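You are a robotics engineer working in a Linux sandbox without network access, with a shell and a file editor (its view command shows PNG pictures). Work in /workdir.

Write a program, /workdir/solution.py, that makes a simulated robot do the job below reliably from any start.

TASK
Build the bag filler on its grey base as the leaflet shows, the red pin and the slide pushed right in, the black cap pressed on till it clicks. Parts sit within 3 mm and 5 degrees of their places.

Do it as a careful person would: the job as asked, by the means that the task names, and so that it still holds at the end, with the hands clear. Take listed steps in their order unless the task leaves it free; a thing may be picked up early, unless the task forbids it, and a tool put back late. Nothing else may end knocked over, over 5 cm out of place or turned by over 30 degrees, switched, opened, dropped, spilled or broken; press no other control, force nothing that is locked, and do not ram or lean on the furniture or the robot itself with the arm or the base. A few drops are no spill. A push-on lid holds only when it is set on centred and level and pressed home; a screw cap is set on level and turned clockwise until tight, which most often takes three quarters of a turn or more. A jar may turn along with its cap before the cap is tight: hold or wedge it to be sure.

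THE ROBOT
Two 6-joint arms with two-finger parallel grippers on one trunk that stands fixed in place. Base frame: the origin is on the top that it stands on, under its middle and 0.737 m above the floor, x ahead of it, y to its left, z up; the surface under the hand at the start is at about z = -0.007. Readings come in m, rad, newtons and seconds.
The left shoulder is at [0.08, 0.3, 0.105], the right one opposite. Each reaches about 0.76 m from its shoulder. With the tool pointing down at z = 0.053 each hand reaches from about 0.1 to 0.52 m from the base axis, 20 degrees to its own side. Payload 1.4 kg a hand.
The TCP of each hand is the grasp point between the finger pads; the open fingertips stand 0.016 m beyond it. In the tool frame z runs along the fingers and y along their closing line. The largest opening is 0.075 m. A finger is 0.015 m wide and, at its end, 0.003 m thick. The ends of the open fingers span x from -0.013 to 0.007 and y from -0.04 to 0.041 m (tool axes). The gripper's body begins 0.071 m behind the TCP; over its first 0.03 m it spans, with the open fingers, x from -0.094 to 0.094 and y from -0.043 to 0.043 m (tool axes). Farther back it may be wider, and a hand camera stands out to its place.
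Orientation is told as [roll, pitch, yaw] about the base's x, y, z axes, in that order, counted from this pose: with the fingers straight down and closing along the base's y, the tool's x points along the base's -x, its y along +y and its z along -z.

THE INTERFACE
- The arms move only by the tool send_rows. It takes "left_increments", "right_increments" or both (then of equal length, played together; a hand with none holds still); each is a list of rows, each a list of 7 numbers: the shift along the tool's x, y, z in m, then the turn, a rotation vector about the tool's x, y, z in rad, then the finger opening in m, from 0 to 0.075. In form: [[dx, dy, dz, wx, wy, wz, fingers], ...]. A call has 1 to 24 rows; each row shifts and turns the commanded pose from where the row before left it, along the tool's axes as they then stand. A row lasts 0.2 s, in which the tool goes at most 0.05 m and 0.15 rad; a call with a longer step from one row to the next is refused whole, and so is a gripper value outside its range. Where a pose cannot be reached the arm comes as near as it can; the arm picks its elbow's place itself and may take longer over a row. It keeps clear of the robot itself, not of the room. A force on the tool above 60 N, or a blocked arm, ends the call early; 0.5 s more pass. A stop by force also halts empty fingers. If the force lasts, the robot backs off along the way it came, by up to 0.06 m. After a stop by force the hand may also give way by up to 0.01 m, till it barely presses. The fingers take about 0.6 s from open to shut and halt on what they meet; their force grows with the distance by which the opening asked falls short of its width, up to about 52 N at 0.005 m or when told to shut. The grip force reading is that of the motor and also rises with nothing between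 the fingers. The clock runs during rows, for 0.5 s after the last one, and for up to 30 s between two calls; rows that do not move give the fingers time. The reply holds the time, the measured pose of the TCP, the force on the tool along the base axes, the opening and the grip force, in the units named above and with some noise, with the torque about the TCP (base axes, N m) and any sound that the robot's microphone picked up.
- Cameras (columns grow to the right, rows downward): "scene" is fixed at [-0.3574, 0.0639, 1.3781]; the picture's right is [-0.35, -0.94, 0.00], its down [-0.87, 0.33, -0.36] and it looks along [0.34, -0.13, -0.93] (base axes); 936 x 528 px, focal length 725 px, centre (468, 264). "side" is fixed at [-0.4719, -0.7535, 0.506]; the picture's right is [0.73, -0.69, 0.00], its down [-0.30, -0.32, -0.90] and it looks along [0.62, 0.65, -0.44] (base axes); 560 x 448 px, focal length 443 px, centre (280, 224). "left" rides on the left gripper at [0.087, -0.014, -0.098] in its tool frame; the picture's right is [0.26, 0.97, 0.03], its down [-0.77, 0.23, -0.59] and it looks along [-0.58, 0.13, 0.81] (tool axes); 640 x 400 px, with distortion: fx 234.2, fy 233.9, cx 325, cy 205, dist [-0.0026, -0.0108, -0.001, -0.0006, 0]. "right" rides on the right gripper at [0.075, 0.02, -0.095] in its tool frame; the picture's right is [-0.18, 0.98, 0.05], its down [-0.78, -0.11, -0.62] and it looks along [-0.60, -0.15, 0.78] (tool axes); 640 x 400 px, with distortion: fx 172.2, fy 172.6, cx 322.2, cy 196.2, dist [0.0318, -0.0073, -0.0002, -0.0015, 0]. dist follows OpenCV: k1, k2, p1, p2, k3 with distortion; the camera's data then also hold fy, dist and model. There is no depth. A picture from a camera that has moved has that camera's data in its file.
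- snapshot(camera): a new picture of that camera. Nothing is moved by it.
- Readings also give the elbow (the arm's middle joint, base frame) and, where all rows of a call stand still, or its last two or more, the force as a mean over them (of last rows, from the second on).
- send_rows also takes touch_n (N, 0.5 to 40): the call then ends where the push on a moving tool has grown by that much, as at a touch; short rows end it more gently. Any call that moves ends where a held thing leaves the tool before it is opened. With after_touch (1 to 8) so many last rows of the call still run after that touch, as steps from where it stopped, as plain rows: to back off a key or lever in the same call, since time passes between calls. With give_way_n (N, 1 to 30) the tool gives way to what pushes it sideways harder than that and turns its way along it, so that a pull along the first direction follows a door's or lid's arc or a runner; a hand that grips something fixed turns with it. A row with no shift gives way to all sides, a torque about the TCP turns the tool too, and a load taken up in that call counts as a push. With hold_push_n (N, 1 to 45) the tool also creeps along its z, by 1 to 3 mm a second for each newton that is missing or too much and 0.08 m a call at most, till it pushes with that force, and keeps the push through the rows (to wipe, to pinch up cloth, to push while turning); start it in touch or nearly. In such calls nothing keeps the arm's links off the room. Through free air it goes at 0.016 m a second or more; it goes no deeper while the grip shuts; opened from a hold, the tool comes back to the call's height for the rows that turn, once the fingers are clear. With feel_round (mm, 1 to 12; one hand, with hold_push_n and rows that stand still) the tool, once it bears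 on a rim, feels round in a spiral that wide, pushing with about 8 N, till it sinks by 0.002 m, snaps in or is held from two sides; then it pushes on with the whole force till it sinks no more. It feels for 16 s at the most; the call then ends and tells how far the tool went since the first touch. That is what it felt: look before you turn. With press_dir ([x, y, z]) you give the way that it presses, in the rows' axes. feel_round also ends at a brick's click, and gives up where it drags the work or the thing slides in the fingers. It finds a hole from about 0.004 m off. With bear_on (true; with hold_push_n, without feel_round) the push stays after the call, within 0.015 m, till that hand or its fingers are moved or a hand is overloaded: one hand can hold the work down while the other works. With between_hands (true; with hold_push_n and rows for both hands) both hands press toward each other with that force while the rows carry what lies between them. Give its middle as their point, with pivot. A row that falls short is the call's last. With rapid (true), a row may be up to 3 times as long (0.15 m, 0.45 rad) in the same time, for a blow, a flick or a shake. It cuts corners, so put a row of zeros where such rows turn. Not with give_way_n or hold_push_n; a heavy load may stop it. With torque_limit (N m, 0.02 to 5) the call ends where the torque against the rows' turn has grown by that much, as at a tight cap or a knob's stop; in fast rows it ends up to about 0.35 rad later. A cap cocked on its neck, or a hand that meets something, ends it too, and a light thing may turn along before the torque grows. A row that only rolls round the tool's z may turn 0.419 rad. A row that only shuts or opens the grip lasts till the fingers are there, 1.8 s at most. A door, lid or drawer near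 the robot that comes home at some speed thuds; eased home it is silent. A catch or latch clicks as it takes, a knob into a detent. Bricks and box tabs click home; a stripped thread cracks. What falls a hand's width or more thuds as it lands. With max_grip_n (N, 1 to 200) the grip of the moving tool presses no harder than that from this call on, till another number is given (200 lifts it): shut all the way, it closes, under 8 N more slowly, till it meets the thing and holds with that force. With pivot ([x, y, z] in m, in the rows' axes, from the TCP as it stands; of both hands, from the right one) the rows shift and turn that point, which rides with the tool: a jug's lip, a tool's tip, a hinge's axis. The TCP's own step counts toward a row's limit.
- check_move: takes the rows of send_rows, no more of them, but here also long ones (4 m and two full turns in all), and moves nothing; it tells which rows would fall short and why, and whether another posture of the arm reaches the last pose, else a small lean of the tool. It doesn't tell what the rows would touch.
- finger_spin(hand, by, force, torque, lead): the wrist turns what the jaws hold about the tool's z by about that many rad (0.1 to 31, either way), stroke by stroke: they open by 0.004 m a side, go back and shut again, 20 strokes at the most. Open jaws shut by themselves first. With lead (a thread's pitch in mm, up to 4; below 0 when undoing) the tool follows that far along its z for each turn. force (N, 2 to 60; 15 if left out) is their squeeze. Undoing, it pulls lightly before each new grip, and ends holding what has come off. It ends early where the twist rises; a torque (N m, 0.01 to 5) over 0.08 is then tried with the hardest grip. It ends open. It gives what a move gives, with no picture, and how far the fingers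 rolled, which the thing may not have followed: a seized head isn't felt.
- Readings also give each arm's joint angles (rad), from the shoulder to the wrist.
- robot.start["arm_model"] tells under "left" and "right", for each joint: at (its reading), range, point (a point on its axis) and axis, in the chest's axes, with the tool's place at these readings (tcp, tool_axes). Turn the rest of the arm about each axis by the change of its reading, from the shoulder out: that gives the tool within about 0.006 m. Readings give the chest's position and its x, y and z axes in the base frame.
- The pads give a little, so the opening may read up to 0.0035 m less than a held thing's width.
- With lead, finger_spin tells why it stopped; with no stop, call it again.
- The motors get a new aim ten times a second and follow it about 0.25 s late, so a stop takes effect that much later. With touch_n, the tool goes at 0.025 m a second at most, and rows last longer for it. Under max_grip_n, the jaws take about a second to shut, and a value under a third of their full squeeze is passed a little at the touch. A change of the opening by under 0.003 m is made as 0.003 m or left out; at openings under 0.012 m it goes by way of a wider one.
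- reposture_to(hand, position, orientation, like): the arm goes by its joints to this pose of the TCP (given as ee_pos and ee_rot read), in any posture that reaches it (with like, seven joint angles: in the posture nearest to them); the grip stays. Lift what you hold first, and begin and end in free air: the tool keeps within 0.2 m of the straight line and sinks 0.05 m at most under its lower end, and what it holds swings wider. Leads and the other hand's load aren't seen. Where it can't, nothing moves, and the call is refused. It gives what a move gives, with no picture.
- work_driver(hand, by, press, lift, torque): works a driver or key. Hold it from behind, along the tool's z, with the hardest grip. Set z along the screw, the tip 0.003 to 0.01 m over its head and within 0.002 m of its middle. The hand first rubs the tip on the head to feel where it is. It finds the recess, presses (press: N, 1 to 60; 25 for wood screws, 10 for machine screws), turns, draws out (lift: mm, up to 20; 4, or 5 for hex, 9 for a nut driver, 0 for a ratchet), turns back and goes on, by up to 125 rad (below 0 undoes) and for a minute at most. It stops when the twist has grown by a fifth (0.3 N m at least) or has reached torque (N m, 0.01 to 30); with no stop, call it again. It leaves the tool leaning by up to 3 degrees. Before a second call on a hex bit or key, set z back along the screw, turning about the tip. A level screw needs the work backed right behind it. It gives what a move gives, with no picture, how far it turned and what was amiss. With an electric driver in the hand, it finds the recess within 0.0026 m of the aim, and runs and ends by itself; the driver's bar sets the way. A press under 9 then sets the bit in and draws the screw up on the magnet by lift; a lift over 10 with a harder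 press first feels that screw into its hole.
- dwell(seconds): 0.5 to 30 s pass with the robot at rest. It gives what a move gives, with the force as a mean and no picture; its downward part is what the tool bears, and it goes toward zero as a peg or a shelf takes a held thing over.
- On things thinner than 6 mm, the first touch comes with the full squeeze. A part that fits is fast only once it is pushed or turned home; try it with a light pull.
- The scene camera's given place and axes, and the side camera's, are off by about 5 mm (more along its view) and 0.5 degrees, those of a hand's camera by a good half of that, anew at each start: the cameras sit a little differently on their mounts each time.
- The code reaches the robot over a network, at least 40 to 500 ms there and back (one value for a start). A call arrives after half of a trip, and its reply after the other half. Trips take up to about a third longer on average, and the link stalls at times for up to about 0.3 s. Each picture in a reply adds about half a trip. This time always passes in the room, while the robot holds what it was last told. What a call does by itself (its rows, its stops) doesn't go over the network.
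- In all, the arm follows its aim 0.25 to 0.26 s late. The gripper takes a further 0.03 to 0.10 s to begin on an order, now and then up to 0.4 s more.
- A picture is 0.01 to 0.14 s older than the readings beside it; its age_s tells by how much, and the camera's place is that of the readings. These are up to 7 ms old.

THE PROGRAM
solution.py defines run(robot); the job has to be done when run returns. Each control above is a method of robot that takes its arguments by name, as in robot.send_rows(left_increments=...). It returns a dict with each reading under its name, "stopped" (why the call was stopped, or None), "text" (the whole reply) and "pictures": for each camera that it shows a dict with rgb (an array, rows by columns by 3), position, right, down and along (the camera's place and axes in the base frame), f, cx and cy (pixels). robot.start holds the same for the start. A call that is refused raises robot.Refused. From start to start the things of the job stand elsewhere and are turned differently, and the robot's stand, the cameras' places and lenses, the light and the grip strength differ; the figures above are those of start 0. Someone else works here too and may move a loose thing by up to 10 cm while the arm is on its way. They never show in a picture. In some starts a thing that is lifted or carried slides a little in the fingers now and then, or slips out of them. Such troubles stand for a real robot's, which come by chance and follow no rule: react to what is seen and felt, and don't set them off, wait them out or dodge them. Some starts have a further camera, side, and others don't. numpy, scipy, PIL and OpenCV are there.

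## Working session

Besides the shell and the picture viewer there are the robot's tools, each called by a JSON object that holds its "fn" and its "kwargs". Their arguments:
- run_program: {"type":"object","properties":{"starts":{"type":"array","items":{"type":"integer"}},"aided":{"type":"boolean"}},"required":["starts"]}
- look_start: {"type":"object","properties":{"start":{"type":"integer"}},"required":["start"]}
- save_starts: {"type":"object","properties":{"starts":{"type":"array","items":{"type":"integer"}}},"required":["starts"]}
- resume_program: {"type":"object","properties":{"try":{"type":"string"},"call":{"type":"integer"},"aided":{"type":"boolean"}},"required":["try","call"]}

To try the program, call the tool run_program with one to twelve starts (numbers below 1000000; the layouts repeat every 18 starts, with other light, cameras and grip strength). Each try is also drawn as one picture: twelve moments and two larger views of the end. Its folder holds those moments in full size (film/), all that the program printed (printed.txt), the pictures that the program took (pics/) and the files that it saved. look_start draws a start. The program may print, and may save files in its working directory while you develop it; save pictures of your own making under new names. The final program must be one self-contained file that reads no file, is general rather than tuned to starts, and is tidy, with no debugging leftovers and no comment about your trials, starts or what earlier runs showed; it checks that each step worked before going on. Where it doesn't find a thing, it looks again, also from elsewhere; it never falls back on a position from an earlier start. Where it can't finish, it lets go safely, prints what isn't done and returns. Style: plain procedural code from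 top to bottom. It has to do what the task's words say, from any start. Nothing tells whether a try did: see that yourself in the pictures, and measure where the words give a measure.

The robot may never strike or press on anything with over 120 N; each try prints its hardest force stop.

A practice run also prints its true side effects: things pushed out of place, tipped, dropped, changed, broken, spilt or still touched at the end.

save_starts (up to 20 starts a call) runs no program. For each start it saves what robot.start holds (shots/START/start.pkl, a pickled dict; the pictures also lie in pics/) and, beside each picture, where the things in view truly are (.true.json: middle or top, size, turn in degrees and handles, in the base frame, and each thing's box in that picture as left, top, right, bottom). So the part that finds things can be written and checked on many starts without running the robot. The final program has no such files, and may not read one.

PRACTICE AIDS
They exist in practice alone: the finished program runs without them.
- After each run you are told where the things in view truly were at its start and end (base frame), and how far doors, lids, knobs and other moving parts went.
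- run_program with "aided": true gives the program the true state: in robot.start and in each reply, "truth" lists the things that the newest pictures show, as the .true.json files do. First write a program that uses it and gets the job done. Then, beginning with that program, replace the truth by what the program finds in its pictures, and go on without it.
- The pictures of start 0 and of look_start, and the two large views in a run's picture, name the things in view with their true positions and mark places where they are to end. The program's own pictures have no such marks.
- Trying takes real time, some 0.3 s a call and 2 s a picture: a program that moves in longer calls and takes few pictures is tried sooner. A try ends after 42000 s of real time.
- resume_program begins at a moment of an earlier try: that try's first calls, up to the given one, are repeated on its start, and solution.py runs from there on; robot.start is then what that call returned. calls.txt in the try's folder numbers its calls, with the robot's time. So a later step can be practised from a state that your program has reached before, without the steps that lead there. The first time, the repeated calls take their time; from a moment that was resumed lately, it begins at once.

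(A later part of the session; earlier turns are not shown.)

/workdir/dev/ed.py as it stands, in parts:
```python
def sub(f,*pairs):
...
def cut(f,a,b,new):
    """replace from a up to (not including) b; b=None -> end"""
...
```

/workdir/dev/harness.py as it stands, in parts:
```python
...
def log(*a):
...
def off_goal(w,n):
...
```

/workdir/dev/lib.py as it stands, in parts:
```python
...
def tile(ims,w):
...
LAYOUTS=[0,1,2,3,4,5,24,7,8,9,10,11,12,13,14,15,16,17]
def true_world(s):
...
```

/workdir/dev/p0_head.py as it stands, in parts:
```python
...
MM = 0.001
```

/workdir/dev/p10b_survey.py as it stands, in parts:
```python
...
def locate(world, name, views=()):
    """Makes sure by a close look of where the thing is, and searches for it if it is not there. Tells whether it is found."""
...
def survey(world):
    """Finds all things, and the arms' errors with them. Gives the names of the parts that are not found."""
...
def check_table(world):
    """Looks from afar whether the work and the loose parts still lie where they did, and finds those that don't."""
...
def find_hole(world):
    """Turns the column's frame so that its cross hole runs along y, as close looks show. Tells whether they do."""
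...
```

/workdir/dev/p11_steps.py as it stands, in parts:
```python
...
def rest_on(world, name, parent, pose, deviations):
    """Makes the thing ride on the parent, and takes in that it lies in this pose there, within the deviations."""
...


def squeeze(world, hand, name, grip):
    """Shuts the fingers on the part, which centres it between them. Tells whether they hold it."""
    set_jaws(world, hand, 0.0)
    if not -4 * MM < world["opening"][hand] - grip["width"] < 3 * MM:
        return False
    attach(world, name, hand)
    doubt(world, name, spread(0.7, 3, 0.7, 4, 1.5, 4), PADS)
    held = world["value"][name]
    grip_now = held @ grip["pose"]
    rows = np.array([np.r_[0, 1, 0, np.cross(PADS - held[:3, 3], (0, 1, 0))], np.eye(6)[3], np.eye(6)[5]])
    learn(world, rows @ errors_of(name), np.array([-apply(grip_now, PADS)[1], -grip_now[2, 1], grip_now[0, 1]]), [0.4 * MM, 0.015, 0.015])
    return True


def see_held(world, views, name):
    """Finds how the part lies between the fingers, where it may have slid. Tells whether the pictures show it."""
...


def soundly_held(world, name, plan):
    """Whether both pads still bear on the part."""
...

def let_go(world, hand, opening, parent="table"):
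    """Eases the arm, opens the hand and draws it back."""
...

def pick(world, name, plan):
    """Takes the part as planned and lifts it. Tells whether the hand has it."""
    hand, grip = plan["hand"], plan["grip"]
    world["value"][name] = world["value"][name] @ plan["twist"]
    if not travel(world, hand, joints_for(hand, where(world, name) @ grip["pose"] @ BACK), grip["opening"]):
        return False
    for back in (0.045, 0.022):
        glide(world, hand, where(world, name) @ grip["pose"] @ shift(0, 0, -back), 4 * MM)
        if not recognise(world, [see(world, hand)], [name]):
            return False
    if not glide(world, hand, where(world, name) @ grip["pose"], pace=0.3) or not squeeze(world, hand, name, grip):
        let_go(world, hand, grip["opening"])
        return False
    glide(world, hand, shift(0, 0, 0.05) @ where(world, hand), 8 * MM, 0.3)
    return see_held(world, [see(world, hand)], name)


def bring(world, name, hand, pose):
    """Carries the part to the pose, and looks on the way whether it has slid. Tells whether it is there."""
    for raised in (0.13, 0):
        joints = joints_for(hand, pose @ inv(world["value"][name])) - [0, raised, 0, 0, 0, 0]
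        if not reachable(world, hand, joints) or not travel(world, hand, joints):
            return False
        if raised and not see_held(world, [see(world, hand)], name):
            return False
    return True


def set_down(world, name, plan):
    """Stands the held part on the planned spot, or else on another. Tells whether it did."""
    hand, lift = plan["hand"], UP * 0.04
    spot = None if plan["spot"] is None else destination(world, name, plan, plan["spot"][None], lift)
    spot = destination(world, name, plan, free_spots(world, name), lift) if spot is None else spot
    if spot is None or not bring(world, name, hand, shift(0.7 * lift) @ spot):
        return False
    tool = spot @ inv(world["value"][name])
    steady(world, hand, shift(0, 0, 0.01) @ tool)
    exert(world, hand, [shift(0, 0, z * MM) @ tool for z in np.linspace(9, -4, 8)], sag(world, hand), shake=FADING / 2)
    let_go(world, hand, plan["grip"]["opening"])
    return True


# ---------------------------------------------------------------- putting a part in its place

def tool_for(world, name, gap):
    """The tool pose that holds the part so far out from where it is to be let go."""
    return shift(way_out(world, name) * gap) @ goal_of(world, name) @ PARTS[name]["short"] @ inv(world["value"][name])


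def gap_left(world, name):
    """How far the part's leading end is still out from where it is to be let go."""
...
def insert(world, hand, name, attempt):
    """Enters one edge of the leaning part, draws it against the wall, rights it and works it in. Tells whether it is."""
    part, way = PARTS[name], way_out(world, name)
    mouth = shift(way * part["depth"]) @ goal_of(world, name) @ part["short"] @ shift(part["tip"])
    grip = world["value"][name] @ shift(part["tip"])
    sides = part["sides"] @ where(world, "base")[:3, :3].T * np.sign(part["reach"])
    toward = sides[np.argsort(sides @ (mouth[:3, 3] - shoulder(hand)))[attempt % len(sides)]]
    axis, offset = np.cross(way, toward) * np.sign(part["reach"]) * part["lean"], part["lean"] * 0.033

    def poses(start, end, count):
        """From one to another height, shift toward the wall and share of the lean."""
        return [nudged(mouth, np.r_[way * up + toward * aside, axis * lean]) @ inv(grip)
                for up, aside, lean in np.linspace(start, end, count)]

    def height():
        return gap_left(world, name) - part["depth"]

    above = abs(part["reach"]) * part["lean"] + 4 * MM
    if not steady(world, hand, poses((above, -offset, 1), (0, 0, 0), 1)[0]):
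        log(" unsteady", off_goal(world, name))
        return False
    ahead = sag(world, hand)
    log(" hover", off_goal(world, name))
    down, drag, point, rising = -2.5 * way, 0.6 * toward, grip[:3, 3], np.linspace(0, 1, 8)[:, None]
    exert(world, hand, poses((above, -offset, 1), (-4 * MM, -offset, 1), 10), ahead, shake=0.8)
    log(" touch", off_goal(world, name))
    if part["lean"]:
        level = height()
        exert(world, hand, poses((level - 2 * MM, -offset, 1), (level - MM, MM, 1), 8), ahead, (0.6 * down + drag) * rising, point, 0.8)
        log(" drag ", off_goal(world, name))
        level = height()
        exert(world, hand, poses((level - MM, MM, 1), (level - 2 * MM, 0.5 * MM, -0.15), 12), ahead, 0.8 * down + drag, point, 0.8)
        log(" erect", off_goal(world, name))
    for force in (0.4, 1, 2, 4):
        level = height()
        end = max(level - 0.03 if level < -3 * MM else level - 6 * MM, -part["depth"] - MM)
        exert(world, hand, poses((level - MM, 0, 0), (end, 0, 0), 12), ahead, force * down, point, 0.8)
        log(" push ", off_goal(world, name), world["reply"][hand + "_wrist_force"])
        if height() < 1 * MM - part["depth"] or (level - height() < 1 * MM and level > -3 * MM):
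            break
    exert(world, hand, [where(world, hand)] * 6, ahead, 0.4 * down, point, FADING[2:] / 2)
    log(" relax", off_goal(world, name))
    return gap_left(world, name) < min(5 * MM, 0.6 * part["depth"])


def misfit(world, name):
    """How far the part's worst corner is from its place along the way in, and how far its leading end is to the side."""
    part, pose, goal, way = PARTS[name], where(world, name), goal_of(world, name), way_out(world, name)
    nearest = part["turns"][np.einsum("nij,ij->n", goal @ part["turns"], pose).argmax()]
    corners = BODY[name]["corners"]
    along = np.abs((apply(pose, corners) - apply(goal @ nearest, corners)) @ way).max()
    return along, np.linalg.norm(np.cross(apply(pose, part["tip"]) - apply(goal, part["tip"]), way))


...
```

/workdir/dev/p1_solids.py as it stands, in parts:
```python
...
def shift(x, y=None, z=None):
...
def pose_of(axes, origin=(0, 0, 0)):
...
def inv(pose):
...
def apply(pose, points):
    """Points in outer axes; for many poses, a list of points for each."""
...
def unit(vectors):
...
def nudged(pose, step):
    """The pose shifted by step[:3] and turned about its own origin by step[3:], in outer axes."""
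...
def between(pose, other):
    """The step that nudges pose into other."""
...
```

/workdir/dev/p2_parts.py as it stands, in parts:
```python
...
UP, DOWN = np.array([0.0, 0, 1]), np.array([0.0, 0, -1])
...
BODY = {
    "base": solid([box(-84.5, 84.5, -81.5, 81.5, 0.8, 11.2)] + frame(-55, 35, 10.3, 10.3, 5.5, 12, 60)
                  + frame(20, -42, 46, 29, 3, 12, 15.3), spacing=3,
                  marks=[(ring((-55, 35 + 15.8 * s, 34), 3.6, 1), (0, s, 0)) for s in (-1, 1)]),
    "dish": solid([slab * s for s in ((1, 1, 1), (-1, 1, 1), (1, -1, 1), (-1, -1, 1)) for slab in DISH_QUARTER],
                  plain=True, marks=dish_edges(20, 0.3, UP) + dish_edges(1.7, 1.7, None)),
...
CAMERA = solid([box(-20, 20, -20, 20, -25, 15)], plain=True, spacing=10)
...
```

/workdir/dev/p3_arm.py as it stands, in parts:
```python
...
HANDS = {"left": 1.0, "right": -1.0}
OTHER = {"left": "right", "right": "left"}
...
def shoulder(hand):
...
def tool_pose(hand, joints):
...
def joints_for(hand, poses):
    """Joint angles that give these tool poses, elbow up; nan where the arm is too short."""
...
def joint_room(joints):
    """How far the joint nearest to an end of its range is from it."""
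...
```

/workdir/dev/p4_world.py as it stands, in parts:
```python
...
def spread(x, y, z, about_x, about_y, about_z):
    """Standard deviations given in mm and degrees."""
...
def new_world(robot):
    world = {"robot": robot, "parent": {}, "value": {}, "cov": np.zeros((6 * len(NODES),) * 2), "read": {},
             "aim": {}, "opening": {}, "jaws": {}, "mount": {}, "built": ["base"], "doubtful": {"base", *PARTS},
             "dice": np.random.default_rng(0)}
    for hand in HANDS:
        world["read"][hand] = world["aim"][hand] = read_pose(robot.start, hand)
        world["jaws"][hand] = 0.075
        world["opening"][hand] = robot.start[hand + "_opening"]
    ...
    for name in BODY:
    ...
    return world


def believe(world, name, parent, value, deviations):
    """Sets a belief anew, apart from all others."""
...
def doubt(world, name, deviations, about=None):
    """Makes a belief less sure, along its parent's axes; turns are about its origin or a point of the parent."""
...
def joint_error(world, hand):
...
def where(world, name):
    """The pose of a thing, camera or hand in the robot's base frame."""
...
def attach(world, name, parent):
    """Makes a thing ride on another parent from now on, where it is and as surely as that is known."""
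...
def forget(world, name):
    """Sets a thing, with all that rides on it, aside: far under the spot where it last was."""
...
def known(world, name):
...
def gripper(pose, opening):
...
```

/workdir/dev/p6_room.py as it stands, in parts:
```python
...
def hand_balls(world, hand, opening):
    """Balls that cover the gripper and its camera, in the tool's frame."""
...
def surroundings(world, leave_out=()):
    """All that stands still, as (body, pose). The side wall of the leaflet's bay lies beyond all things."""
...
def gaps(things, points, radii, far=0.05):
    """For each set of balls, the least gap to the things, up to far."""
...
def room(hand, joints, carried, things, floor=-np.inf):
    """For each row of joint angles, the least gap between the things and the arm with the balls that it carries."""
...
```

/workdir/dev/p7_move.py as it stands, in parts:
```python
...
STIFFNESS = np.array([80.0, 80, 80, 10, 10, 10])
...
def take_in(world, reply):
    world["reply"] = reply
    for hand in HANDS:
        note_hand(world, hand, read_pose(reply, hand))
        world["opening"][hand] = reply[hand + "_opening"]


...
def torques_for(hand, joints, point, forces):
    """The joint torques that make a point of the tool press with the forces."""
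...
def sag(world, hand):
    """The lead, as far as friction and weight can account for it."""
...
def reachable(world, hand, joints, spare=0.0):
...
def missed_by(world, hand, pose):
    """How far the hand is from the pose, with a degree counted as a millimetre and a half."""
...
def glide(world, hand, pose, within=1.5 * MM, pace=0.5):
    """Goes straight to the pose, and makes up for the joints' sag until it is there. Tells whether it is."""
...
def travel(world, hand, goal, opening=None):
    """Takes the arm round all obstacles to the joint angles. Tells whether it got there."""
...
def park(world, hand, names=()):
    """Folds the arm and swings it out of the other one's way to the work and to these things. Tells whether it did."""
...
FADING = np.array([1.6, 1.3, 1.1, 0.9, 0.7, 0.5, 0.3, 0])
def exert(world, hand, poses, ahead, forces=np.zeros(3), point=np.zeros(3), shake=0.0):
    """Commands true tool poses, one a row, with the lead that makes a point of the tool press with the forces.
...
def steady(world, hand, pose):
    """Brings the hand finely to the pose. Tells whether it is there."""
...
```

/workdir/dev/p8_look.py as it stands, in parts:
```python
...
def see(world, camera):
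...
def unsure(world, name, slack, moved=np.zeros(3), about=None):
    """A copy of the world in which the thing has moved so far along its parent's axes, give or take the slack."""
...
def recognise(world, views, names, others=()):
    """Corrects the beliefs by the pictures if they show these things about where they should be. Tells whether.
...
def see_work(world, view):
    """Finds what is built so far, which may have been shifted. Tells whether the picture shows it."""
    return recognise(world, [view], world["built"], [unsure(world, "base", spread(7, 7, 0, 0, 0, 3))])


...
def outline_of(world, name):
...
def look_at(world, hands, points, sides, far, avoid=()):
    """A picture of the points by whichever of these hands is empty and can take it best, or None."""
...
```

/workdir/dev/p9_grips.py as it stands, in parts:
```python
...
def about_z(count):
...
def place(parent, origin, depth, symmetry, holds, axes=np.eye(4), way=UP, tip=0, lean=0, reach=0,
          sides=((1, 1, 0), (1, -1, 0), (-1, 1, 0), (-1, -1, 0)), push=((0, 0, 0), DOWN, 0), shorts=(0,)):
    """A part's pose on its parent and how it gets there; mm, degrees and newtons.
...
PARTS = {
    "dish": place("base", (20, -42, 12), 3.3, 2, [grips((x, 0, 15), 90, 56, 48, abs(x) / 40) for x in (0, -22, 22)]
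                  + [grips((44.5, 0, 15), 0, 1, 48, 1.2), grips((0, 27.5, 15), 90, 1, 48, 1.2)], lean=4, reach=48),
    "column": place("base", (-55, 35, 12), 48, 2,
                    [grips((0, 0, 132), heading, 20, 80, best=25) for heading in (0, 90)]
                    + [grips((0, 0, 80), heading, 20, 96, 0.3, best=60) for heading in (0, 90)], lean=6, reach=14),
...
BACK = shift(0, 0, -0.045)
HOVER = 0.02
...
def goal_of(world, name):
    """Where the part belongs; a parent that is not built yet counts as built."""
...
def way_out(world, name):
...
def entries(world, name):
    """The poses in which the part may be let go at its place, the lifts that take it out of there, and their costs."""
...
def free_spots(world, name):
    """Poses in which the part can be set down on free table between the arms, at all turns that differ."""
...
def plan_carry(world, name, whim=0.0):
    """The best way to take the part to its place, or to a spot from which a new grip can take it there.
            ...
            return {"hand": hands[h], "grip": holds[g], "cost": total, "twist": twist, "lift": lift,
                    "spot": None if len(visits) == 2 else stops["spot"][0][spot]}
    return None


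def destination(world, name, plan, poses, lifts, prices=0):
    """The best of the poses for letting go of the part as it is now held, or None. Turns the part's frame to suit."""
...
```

```bash
cd /workdir/dev; export OMP_NUM_THREADS=1 OPENBLAS_NUM_THREADS=1; python3 - <<'E'
from ed import *
f='p11_steps.py'
sub(f,'''    attach(world, name, hand)
    doubt(world, name, spread(0.7, 3''','''    attach(world, name, hand)
    world["held width"] = world["opening"][hand]
    doubt(world, name, spread(0.7, 3''')
cut(f,'def pick(','def bring(','''def approach(world, hand, pose, opening):
    """Travels to a little above the pose, so that the arm's sag does no harm. Tells whether it got there."""
    joints = joints_for(hand, pose)
    return reachable(world, hand, joints) and any(travel(world, hand, joints - raised * np.eye(6)[1], opening)
                                                  for raised in (0.04, 0.015))


def pick(world, name, plan):
    """Takes the part as planned and lifts it. Tells whether the hand has it."""
    hand, grip, parent = plan["hand"], plan["grip"], world["parent"][name]
    world["value"][name] = world["value"][name] @ plan["twist"]
    if not approach(world, hand, where(world, name) @ grip["pose"] @ BACK, grip["opening"]):
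        return False
    for back in (0.045, 0.022):
        glide(world, hand, where(world, name) @ grip["pose"] @ shift(0, 0, -back), 4 * MM)
        if not recognise(world, [see(world, hand)], [name], [unsure(world, name, spread(6, 6, 0.5, 0.5, 0.5, 5))]):
            glide(world, hand, where(world, name) @ grip["pose"] @ BACK, 8 * MM)
            return False
    if glide(world, hand, where(world, name) @ grip["pose"], pace=0.3) and squeeze(world, hand, name, grip):
        plan["origin"], start = where(world, name), where(world, hand)
        glide(world, hand, shift(plan["lift"]) @ start, 8 * MM, 0.3)
        if see_held(world, [see(world, hand)], name):
            return True
        glide(world, hand, shift(0.05 * plan["lift"]) @ start, 3 * MM, 0.2)
    let_go(world, hand, grip["opening"], parent)
    return False


''')
cut(f,'def bring(','# ---------------------------------------------------------------- putting','''def bring(world, name, hand, pose):
    """Carries the part to the pose, and looks on the way whether it has slid. Tells whether it is there."""
    for raised in (0.13, 0):
        joints = joints_for(hand, pose @ inv(world["value"][name])) - raised * np.eye(6)[1]
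        if not reachable(world, hand, joints) or not travel(world, hand, joints):
            return False
        if raised:
            see_held(world, [see(world, hand)], name)
    return True


def set_down(world, name, plan):
    """Puts the held part on the planned spot, or else on another, or back where it came from, and lets go of it."""
    hand, lift = plan["hand"], UP * 0.04
    for spots in (plan["spots"], free_spots(world, name), free_spots(world, name), plan["origin"][None]):
        spot = destination(world, name, plan, spots, lift) if len(spots) else None
        if spot is not None and bring(world, name, hand, shift(0.7 * lift) @ spot):
            see_held(world, [see(world, hand)], name)
            tool = spot @ inv(world["value"][name])
            steady(world, hand, shift(0, 0, 0.01) @ tool)
            exert(world, hand, [shift(0, 0, z * MM) @ tool for z in np.linspace(9, -4, 8)], sag(world, hand), shake=FADING / 2)
            break
    let_go(world, hand, plan["grip"]["opening"])


''')
cut(f,'def tool_for(','    sides = part["sides"]','''def mouth_of(world, name, plan):
    """The pose of the part's leading end as it begins to enter, and how deep it goes in from there while it is held."""
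    part, goal, way = PARTS[name], goal_of(world, name), way_out(world, name)
    entry = goal @ plan["short"]
    depth = part["depth"] - (entry - goal)[:3, 3] @ way
    return shift(way * depth) @ entry @ shift(part["tip"]), depth


def tool_for(world, name, plan, height):
    """The tool pose that holds the part's leading end so far out from the mouth of its place."""
    return shift(way_out(world, name) * height) @ mouth_of(world, name, plan)[0] @ inv(world["value"][name] @ shift(PARTS[name]["tip"]))


def height_over(world, name, plan):
    """How far the part's leading end is out from the mouth of its place."""
    return (apply(where(world, name), PARTS[name]["tip"]) - mouth_of(world, name, plan)[0][:3, 3]) @ way_out(world, name)


def sight(world, name, plan):
    """Looks at the held part and at its place with both hands' cameras. Tells whether both are where they should be."""
    hand = plan["hand"]
    glide(world, hand, tool_for(world, name, plan, 0.7 * HOVER), 3 * MM)
    views = [see(world, hand)]
    seen = see_work(world, views[0])
    mouth, depth = mouth_of(world, name, plan)
    points = mouth[:3, 3] + np.outer([-0.005, 0.015], way_out(world, name))
    across = unit(np.cross((where(world, hand + " camera") - mouth)[:3, 3], UP))
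    seated = tool_for(world, name, plan, -depth)
    avoid = (gripper(seated, 0.075) + gripper(seated @ BACK, 0.075) + [(BODY[name], goal_of(world, name))]
             + [(CAMERA, pose @ world["mount"][hand]) for pose in (seated, seated @ BACK)])
    view = look_at(world, [OTHER[hand]], points, [across + 0.4 * UP, -across + 0.4 * UP], 0.15, avoid)
    if view and see_work(world, view):
        views.insert(0, view)
    elif not seen:
        locate(world, "base")
        return False
    return (see_held(world, views, name) and soundly_held(world, name, plan)
            and missed_by(world, hand, tool_for(world, name, plan, 0.7 * HOVER)) < 0.03)


def insert(world, name, plan, attempt):
    """Enters one edge of the leaning part, draws it against the wall, rights it and works it in. Tells whether it is."""
    hand, part, way = plan["hand"], PARTS[name], way_out(world, name)
    mouth, depth = mouth_of(world, name, plan)
    grip = world["value"][name] @ shift(part["tip"])
''')
sub(f,'''    def height():
        return gap_left(world, name) - part["depth"]

''','','-part["depth"] - MM)','-depth - MM)','''        if height() < 1 * MM - part["depth"] or (level - height() < 1 * MM and level > -3 * MM):
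''','''        sunk = level - height_over(world, name, plan)
        if level - sunk < 1 * MM - depth or (sunk < 1 * MM and level > -3 * MM):
''','return gap_left(world, name) < min(5 * MM, 0.6 * part["depth"])','return height_over(world, name, plan) + depth < min(5 * MM, 0.6 * depth)')
s=open(f).read().replace('level = height()','level = height_over(world, name, plan)'); open(f,'w').write(s)
cut(f,'def misfit(',None,'''def deliver(world, name, plan):
    """Puts the held part in its place and lets go of it; where this grip won't do, it is set down instead."""
    hand = plan["hand"]
    for attempt in range(0 if len(plan["spots"]) else 5):
        entry = destination(world, name, plan, *entries(world, name))
        if entry is None or not soundly_held(world, name, plan):
            log("grip won't do", entry is None)
            break
        plan["short"] = inv(goal_of(world, name)) @ entry
        hover = tool_for(world, name, plan, HOVER)
        if missed_by(world, hand, hover) > 0.025 and not bring(world, name, hand, hover @ world["value"][name]):
            log("not brought")
            break
        if sight(world, name, plan):
            if insert(world, name, plan, attempt):
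                return let_go(world, hand, plan["grip"]["opening"], PARTS[name]["parent"])
            out = way_out(world, name) * (HOVER - height_over(world, name, plan))
            glide(world, hand, shift(out) @ where(world, hand), 6 * MM, 0.2)
    log("set down")
    set_down(world, name, plan)


# ---------------------------------------------------------------- checking a part and pushing it home

def misfit(world, name):
    """How far the part is out of its place, in shares of what may pass."""
    part, pose, goal, middle = PARTS[name], where(world, name), goal_of(world, name), BODY[name]["middle"]
    offsets = inv(goal @ part["turns"]) @ pose
    offset = offsets[np.trace(offsets, axis1=1, axis2=2).argmax()]
    angles = between(np.eye(4), offset)[3:5 if len(part["turns"]) > 4 else 6]
    return max(np.abs((apply(offset, middle) - middle) / MM / (2.6, 2.6, 2.0)).max(), np.linalg.norm(angles) / np.radians(4))


def inspect(world, name, views, slack):
    """Finds how the part lies at its place. Tells whether the pictures show it there."""
    views = [view for view in views if view and see_work(world, view)]
    raised = where(world, PARTS[name]["parent"])[:3, :3].T @ way_out(world, name) * PARTS[name]["depth"] / 2
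    return bool(views) and recognise(world, views, [name], [unsure(world, name, slack), unsure(world, name, 2 * slack, raised)])


def side_view(world, name, hands):
    """A picture of the part from across the way that it is pushed in."""
    sides = (where(world, "base") @ about_z(2 if name in ("pin", "slide") else 8))[:, :3, 0] + 0.6 * UP
    button = apply(where(world, name), PARTS[name]["button"] + np.outer([0, 0.008], PARTS[name]["push"]))
    return look_at(world, hands, button if PARTS[name]["force"] else outline_of(world, name), sides, 0.13 + BODY[name]["radius"] / 2)


def press_options(world, hand, name, wrists):
    """For each set of wrist angles: the cost of pushing with them, the fingers' touching point, and the joint angles at
    the end and at the start of the push."""
    part = PARTS[name]
    start, end = apply(where(world, name), part["button"]), apply(goal_of(world, name), part["button"])
    direction = goal_of(world, name)[:3, :3] @ part["push"]
    swing = np.arctan2(*(end - shoulder(hand))[1::-1])
    axes = tool_pose(hand, np.c_[np.tile([swing, 0, 0], (len(wrists), 1)), wrists])[:, :3, :3]
    inward = direction @ axes
    tips = (np.tanh(inward * [5, 5, 0]) * [6, 2.5, 0] + [0, 0, 16]) * MM
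    joints = joints_for(hand, np.array([pose_of(axes, point - (axes @ tips[..., None])[..., 0])
                                        for point in (end, start - 0.02 * direction)]))
    leads = torques_for(hand, np.nan_to_num(joints[0]), tips, part["force"] * direction) / STIFFNESS
    spare = joint_room(np.array([joints[0], joints[1], joints[0] + leads]) - joint_error(world, hand)).min(0)
    costs = (2 * (1 - inward[:, 2]) + 6 * np.abs(leads[:, 3:]).sum(1) + 8 * np.abs(leads[:, :3]).sum(1)
             + 3 * np.maximum(0.25 - spare, 0) + ((joints[0] / [4, 3, 9, 9, 2.5, 3.5]) ** 2).sum(1))
    return np.where((spare > 0.04) & (inward[:, 2] > 0.3), costs, np.inf), tips, joints


def plan_press(world, hand, name):
    """The cost of the best way for the shut fingertips to push the part home, the tool's axes and the touching point."""
    carried, result = hand_balls(world, hand, 0.0), (np.inf, None, None)
    wrists = world["dice"].uniform([0.1, -1.3, -1.8], [2.4, 1.3, 1.8], (6000, 3))
    for width in (0.12, 0.04, 0):
        costs, tips, joints = press_options(world, hand, name, wrists)
        best = np.argsort(costs)[:min(900, np.isfinite(costs).sum())]
        if not len(best):
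            break
        tools = tool_pose(hand, joints[0, best])
        free = np.minimum(*[room(hand, stage[best], carried, surroundings(world, [name])) for stage in joints])
        beside = gaps([(BODY[name], goal_of(world, name))], apply(tools, carried[carried[:, 2] < 0.005, :3]), 0.0)
        costs = np.where(np.minimum(free, beside) > 2 * MM, costs[best] + 2 * np.maximum(1 - free / 0.012, 0) ** 2, np.inf)
        if costs.min() < result[0]:
            result = costs.min(), tools[costs.argmin(), :3, :3], tips[best[costs.argmin()]]
        wrists = wrists[best[costs.argmin()]] + world["dice"].normal(0, width, (500, 3)) * [1, 1, 2]
    return result


def press(world, name, force):
    """Pushes the part home with the shut fingertips, harder and harder, until it clicks or the force is reached."""
    part, clicks = PARTS[name], world["clicks"]
    (cost, axes, tip), hand = min([(plan_press(world, hand, name), hand) for hand in HANDS], key=lambda pair: pair[0][0])
    direction = goal_of(world, name)[:3, :3] @ part["push"]

    def touching(pose, gap):
        return pose_of(axes, apply(pose, part["button"]) - axes @ tip - gap * direction)

    if not (np.isfinite(cost) and park(world, OTHER[hand]) and approach(world, hand, touching(where(world, name), 0.02), 0.0)):
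        log("no press", cost)
        return
    glide(world, hand, shift(0, 0, 4 * MM) @ touching(where(world, name), 0.015), 4 * MM)
    view = see(world, hand)
    see_work(world, view)
    recognise(world, [view], [name])
    start, end = touching(where(world, name), 0.005), touching(goal_of(world, name), 0)
    if missed_by(world, hand, start) > 0.03 or not steady(world, hand, start):
        log("press unsteady")
        return
    ahead, before = sag(world, hand), 0
    log(" press", hand, cost, direction @ axes, between(end, where(world, hand)) * U)
    amiss = exert(world, hand, nudged(start, np.linspace(0, 1, 12)[:, None] * between(start, end)), ahead, shake=0.8)
    while before < force and not amiss and world["clicks"] == clicks:
        log("   ", before, between(end, where(world, hand)) * U, world["reply"][hand + "_wrist_force"])
        forces = np.linspace(before, min(before + (8 if before < 30 else 4), force), 6)
        amiss, before = exert(world, hand, [end] * 6, ahead, np.outer(forces, direction), tip, 0.5), forces[-1]
    log("   ", before, between(end, where(world, hand)) * U, world["reply"][hand + "_wrist_force"])
    if not amiss:
        exert(world, hand, [end] * 6, ahead, np.outer(np.linspace(before, 0, 6), direction), tip)
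    glide(world, hand, shift(0, 0, 5 * MM) @ touching(goal_of(world, name), 0.025), 8 * MM)
    along = np.abs(part["pose"][:3, :3] @ part["push"])
    believe(world, name, part["parent"], part["pose"], spread(*(0.7 + 2 * along), 1, 1, 1))
    doubt(world, "base", spread(1, 1, 0, 0, 0, 0.7))


def push_home(world, name):
    """Presses the part until it clicks, if it is the cap, or else is seen to be right in. Tells whether it is."""
    part, clicks = PARTS[name], world["clicks"]
    along = np.abs(part["pose"][:3, :3] @ part["push"])
    for attempt in range(4):
        tips = [apply(pose, part["tip"]) for pose in (where(world, name), goal_of(world, name))]
        if np.linalg.norm(np.cross(tips[0] - tips[1], goal_of(world, name)[:3, :3] @ part["push"])) > 6 * MM:
            break
        press(world, name, part["force"] + 1.5 * attempt)
        seen = inspect(world, name, [side_view(world, name, HANDS)], spread(*(0.5 + 4 * along), 1, 1, 1))
        log("pressed", off_goal(world, name), misfit(world, name))
        if world["clicks"] > clicks if name == "cap" else seen and misfit(world, name) < 0.7 + 0.15 * attempt:
            return True
    return False


def seat(world, name, leeway):
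    """Checks the part that lies at its place, and pushes it home where it has to be. Tells whether it sits right."""
    slack, pushed = spread(4, 4, 4, 6, 6, 6), PARTS[name]["force"] > 0
    doubt(world, "base", spread(0.7, 0.7, 0, 0, 0, 0.3))
    seen = inspect(world, name, [see(world, hand) for hand in HANDS], slack)
    for hand in HANDS:
        log("let go", seen, off_goal(world, name), misfit(world, name))
        if not seen or (misfit(world, name) > 1 and not pushed):
            doubt(world, name, slack / 4)
            seen |= inspect(world, name, [side_view(world, name, [hand])], slack)
    if not seen:
        forget(world, name)
    return seen and (push_home(world, name) if pushed else misfit(world, name) < leeway)


''')
sub('p9_grips.py','''"spot": None if len(visits) == 2 else stops["spot"][0][spot]}''','''"spots": stops["spot"][0][[] if len(visits) == 2 else [spot]]}''')
sub('p7_move.py','''    world["reply"] = reply
''','''    world["reply"] = reply
    world["clicks"] += any(sound in reply["text"] for sound in ("snap", "click"))
''')
sub('p4_world.py','''             "dice": np.random''','''             "clicks": 0, "dice": np.random''')
sub('p8_look.py','[unsure(world, "base", spread(7, 7, 0, 0, 0, 3))])','[unsure(world, "base", spread(far, far, 0, 0, 0, 3)) for far in (6, 32)])')
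E
cat > p12_main.py <<'E'
# ---------------------------------------------------------------- the job

def move_on(world, name, attempt):
    """Takes the part once, and puts it in its place or on a spot for a better grip."""
    plan = plan_carry(world, name, 0.5 * max(attempt - 1, 0))
    log(name, plan and (plan["hand"], "cost", plan["cost"], "spots", len(plan["spots"]), inv(plan["grip"]["pose"])[:3, 3] * 1e3, plan["grip"]["pose"][:3, 2], plan["grip"]["pose"][:3, 1]))
    if plan and park(world, OTHER[plan["hand"]], [name]) and pick(world, name, plan):
        deliver(world, name, plan)


def build_in(world, name):
    """Works at the part until it sits in its place. Tells whether it does."""
    part = PARTS[name]
    for attempt in range(9):
        try:
            if world["parent"][name] == "table":
                check_table(world)
                if not known(world, "base") or not locate(world, name):
                    return False
                if name == "column" and not find_hole(world):
                    continue
            move_on(world, name, attempt)
        except RuntimeError as trouble:
            print(trouble)
            log(trouble)
            if np.linalg.norm((where(world, name) - goal_of(world, name))[:2, 3]) < 0.02 + part["depth"] * (name == "pin"):
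                believe(world, name, part["parent"], part["pose"], spread(2, 2, 2, 3, 3, 3))
                world["doubtful"].discard(name)
        if world["parent"][name] != "table" and seat(world, name, 1 + 0.15 * attempt):
            rest_on(world, name, part["parent"], part["pose"], spread(1, 1, 0.5, 0.7, 0.7, 1))
            world["built"].append(name)
            return True
    return False


def still_home(world, name):
    """Looks whether a pushed part has crept out, and pushes it in again if so. Tells whether it is in."""
    slack = spread(*(3 * np.abs(PARTS[name]["pose"][:3, :3] @ PARTS[name]["push"])), 0, 0, 0)
    doubt(world, name, slack / 3)
    inspect(world, name, [side_view(world, name, HANDS)], slack)
    log("still", name, off_goal(world, name), misfit(world, name))
    return misfit(world, name) < 1 or push_home(world, name)


def run(robot):
    world = new_world(robot)
    for name in survey(world):
        print(f"the {name} was not found at first")
    for name in PARTS:
        if not known(world, "base") or not build_in(world, name):
            break
    undone = [name for name in PARTS if name not in world["built"]]
    undone += [name for name in ("pin", "slide") if not undone and not still_home(world, name)]
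    for hand in HANDS:
        park(world, hand)
    print("not in place: " + ", ".join(undone) if undone else "the bag filler is built")
E
cat > t_plan.py <<'E'
from lib import *
def one(s):
    w=true_world(s); out=[]; t0=time.time()
    for n in PARTS:
        txt=''
        for k in range(3):
            p=plan_carry(w,n)
            if p is None: txt+='NONE'; break
            z=p['grip']['pose'][:3,2]
            txt+=f"{p['hand'][0]}{np.degrees(np.arccos(abs(z[2]))):.0f}"+(f":{p['cost']:.1f}" if not len(p['spots']) else '>')
            if not len(p['spots']): break
            w['value'][n]=inv(where(w,'table'))@p['spots'][0]
        if p and PARTS[n]['force']:
            believe(w,n,p['hand'],inv(p['grip']['pose']),spread(1,1,1,1,1,1)); e=destination(w,n,p,*entries(w,n)); sh=inv(goal_of(w,n))@e
            believe(w,n,PARTS[n]['parent'],PARTS[n]['pose']@sh,spread(1,1,1,1,1,1)); c,ax,_=min([plan_press(w,h,n) for h in HANDS],key=lambda r:r[0])
            txt+=f" s{np.linalg.norm(sh[:3,3])*1e3:.0f}"*(n=='pin')+f" p{c:.1f}"+(f"/{np.degrees(np.arccos(-ax[2,2])):.0f}" if n=='cap' else '')
        believe(w,n,PARTS[n]['parent'],PARTS[n]['pose'],spread(1,1,1,1,1,1)); w['built'].append(n); out.append(txt)
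    return f'{s%18:2d} '+' | '.join(out)+f' {time.time()-t0:.0f}s'
from multiprocessing import Pool
print(*PARTS)
with Pool(2) as p:
    for l in p.imap(one,list(map(int,sys.argv[1:])) or LAYOUTS): print(l,flush=True)
E
timeout 570 python3 t_plan.py
```

```text
dish column pin head cap spout slide cover hopper lid
 0 r0:0.6 | r32>l40:0.6 | r82:3.3 s3 p1.2 | r32:3.1 | l32:2.3 p4.7/15 | r8:1.3 | r32:4.1 p1.8 | r24:1.2 | r32:1.4 | r40:2.7 49s
 1 l0:0.5 | l32:0.7 | l74:4.2 s3 p1.2 | l24:2.9 | l24:3.1 p4.0/12 | l16:1.6 | l24:2.4 p0.7 | l24:1.8 | r48:1.9 | l40:2.9 63s
 2 r8:0.9 | l32:0.2 | l42:1.5 s3 p0.8 | l24:3.2 | l24:1.5 p5.8/19 | l16:0.9 | r32:2.2 p0.4 | r40:2.2 | r40:1.3 | l40:2.6 27s
 3 l0:1.1 | r64:2.4 | l50:1.7 s3 p0.8 | l32:2.6 | l24:1.6 p6.3/22 | l16:1.2 | r24:2.0 p0.5 | l24:1.7 | r40:1.3 | r40:2.5 35s
 4 l0:3.0 | l40:0.4 | l66:3.5 s6 p0.7 | l8>l24:2.5 | l24:1.4 p4.8/14 | l16:0.8 | l0>l24:2.1 p0.7 | l0>l16:1.5 | l32:1.0 | l40:2.4 83s
 5 r0:0.5 | l48:1.3 | r82:2.7 s3 p1.2 | l32:2.7 | r24:1.8 p4.3/12 | l16:1.8 | r32:4.0 p1.6 | r24:1.6 | r32:1.0 | r40:2.5 39s
 6 l0:0.5 | l32:0.2 | l42:2.3 s6 p0.9 | l24>l24:2.9 | l24:1.5 p4.8/14 | l8:1.8 | l48:3.5 p0.5 | l16>l24:1.5 | r40:1.7 | l40:2.7 63s
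 7 l16:1.8 | l32:0.3 | l66:4.3 s6 p1.0 | l24:2.5 | l24:1.5 p4.4/13 | l16:1.1 | l24:2.5 p0.8 | l24:1.8 | l40:1.3 | l40:2.6 50s
 8 r0:0.4 | r32:0.3 | l66:2.3 s6 p0.9 | l40:3.3 | r24:1.7 p4.9/14 | r16:1.6 | r0>r16:1.9 p0.6 | r24:2.2 | r32:1.1 | r40:2.5 48s
 9 l0:0.8 | l40:1.2 | NONE | l0>l24:2.5 | l24:1.8 p4.0/12 | l16:2.4 | l0>l24:2.7 p0.9 | l32:2.5 | l40:1.5 | l48:3.0 145s
10 l0:0.7 | l40:0.3 | l42:2.9 s3 p0.7 | l0>l24:2.8 | l24:1.4 p4.6/14 | l16:1.5 | l8>l24:2.1 p0.9 | l16:1.6 | l32:1.2 | l40:2.5 39s
11 r16:1.4 | l56:2.3 | r82:3.3 s6 p1.6 | l32:2.6 | r24:2.0 p4.1/11 | r16:1.2 | r24:2.0 p1.9 | l32:1.5 | r32:1.0 | r40:2.5 47s
12 l0:0.5 | l32:0.2 | l42:2.8 s6 p0.8 | l24:2.7 | l24:1.8 p4.5/13 | l16:1.3 | l24:1.9 p0.6 | l24>l24:1.6 | r40:1.3 | l40:2.7 73s
13 l0:0.6 | l32:0.2 | l42:1.6 s6 p0.8 | l24>l24:2.8 | l24:1.7 p6.2/21 | l16:1.1 | r32:2.1 p0.4 | r40:4.7 | r40:1.3 | r40:2.5 40s
14 l0:0.6 | l32:0.3 | l50:2.1 s3 p0.9 | l8>l24:2.3 | l24:1.3 p4.6/13 | l16:0.8 | r0>l24:2.3 p0.6 | l0>l24:1.5 | r48:1.9 | l40:2.5 51s
15 l8:1.2 | l40:0.8 | NONE | l32:3.2 | r32:2.0 p7.9/30 | r40>l16:1.0 | r32:2.5 p0.4 | r24:1.6 | r32:1.1 | r40:2.5 109s
16 l0:0.6 | l24>l24:0.3 | l42:1.5 s3 p0.8 | l24:2.4 | l40:3.6 p5.0/15 | l16:0.9 | r0>r32:2.3 p0.5 | l40>l24:1.5 | r40:1.3 | l40:2.6 41s
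17 l8:1.1 | l24>l24:0.2 | l66:3.7 s6 p1.0 | l16>l24:2.4 | l24:1.6 p4.4/12 | l16:0.8 | l24:2.4 p0.6 | l24>l24:1.6 | l40:1.3 | l40:2.6 64s
```

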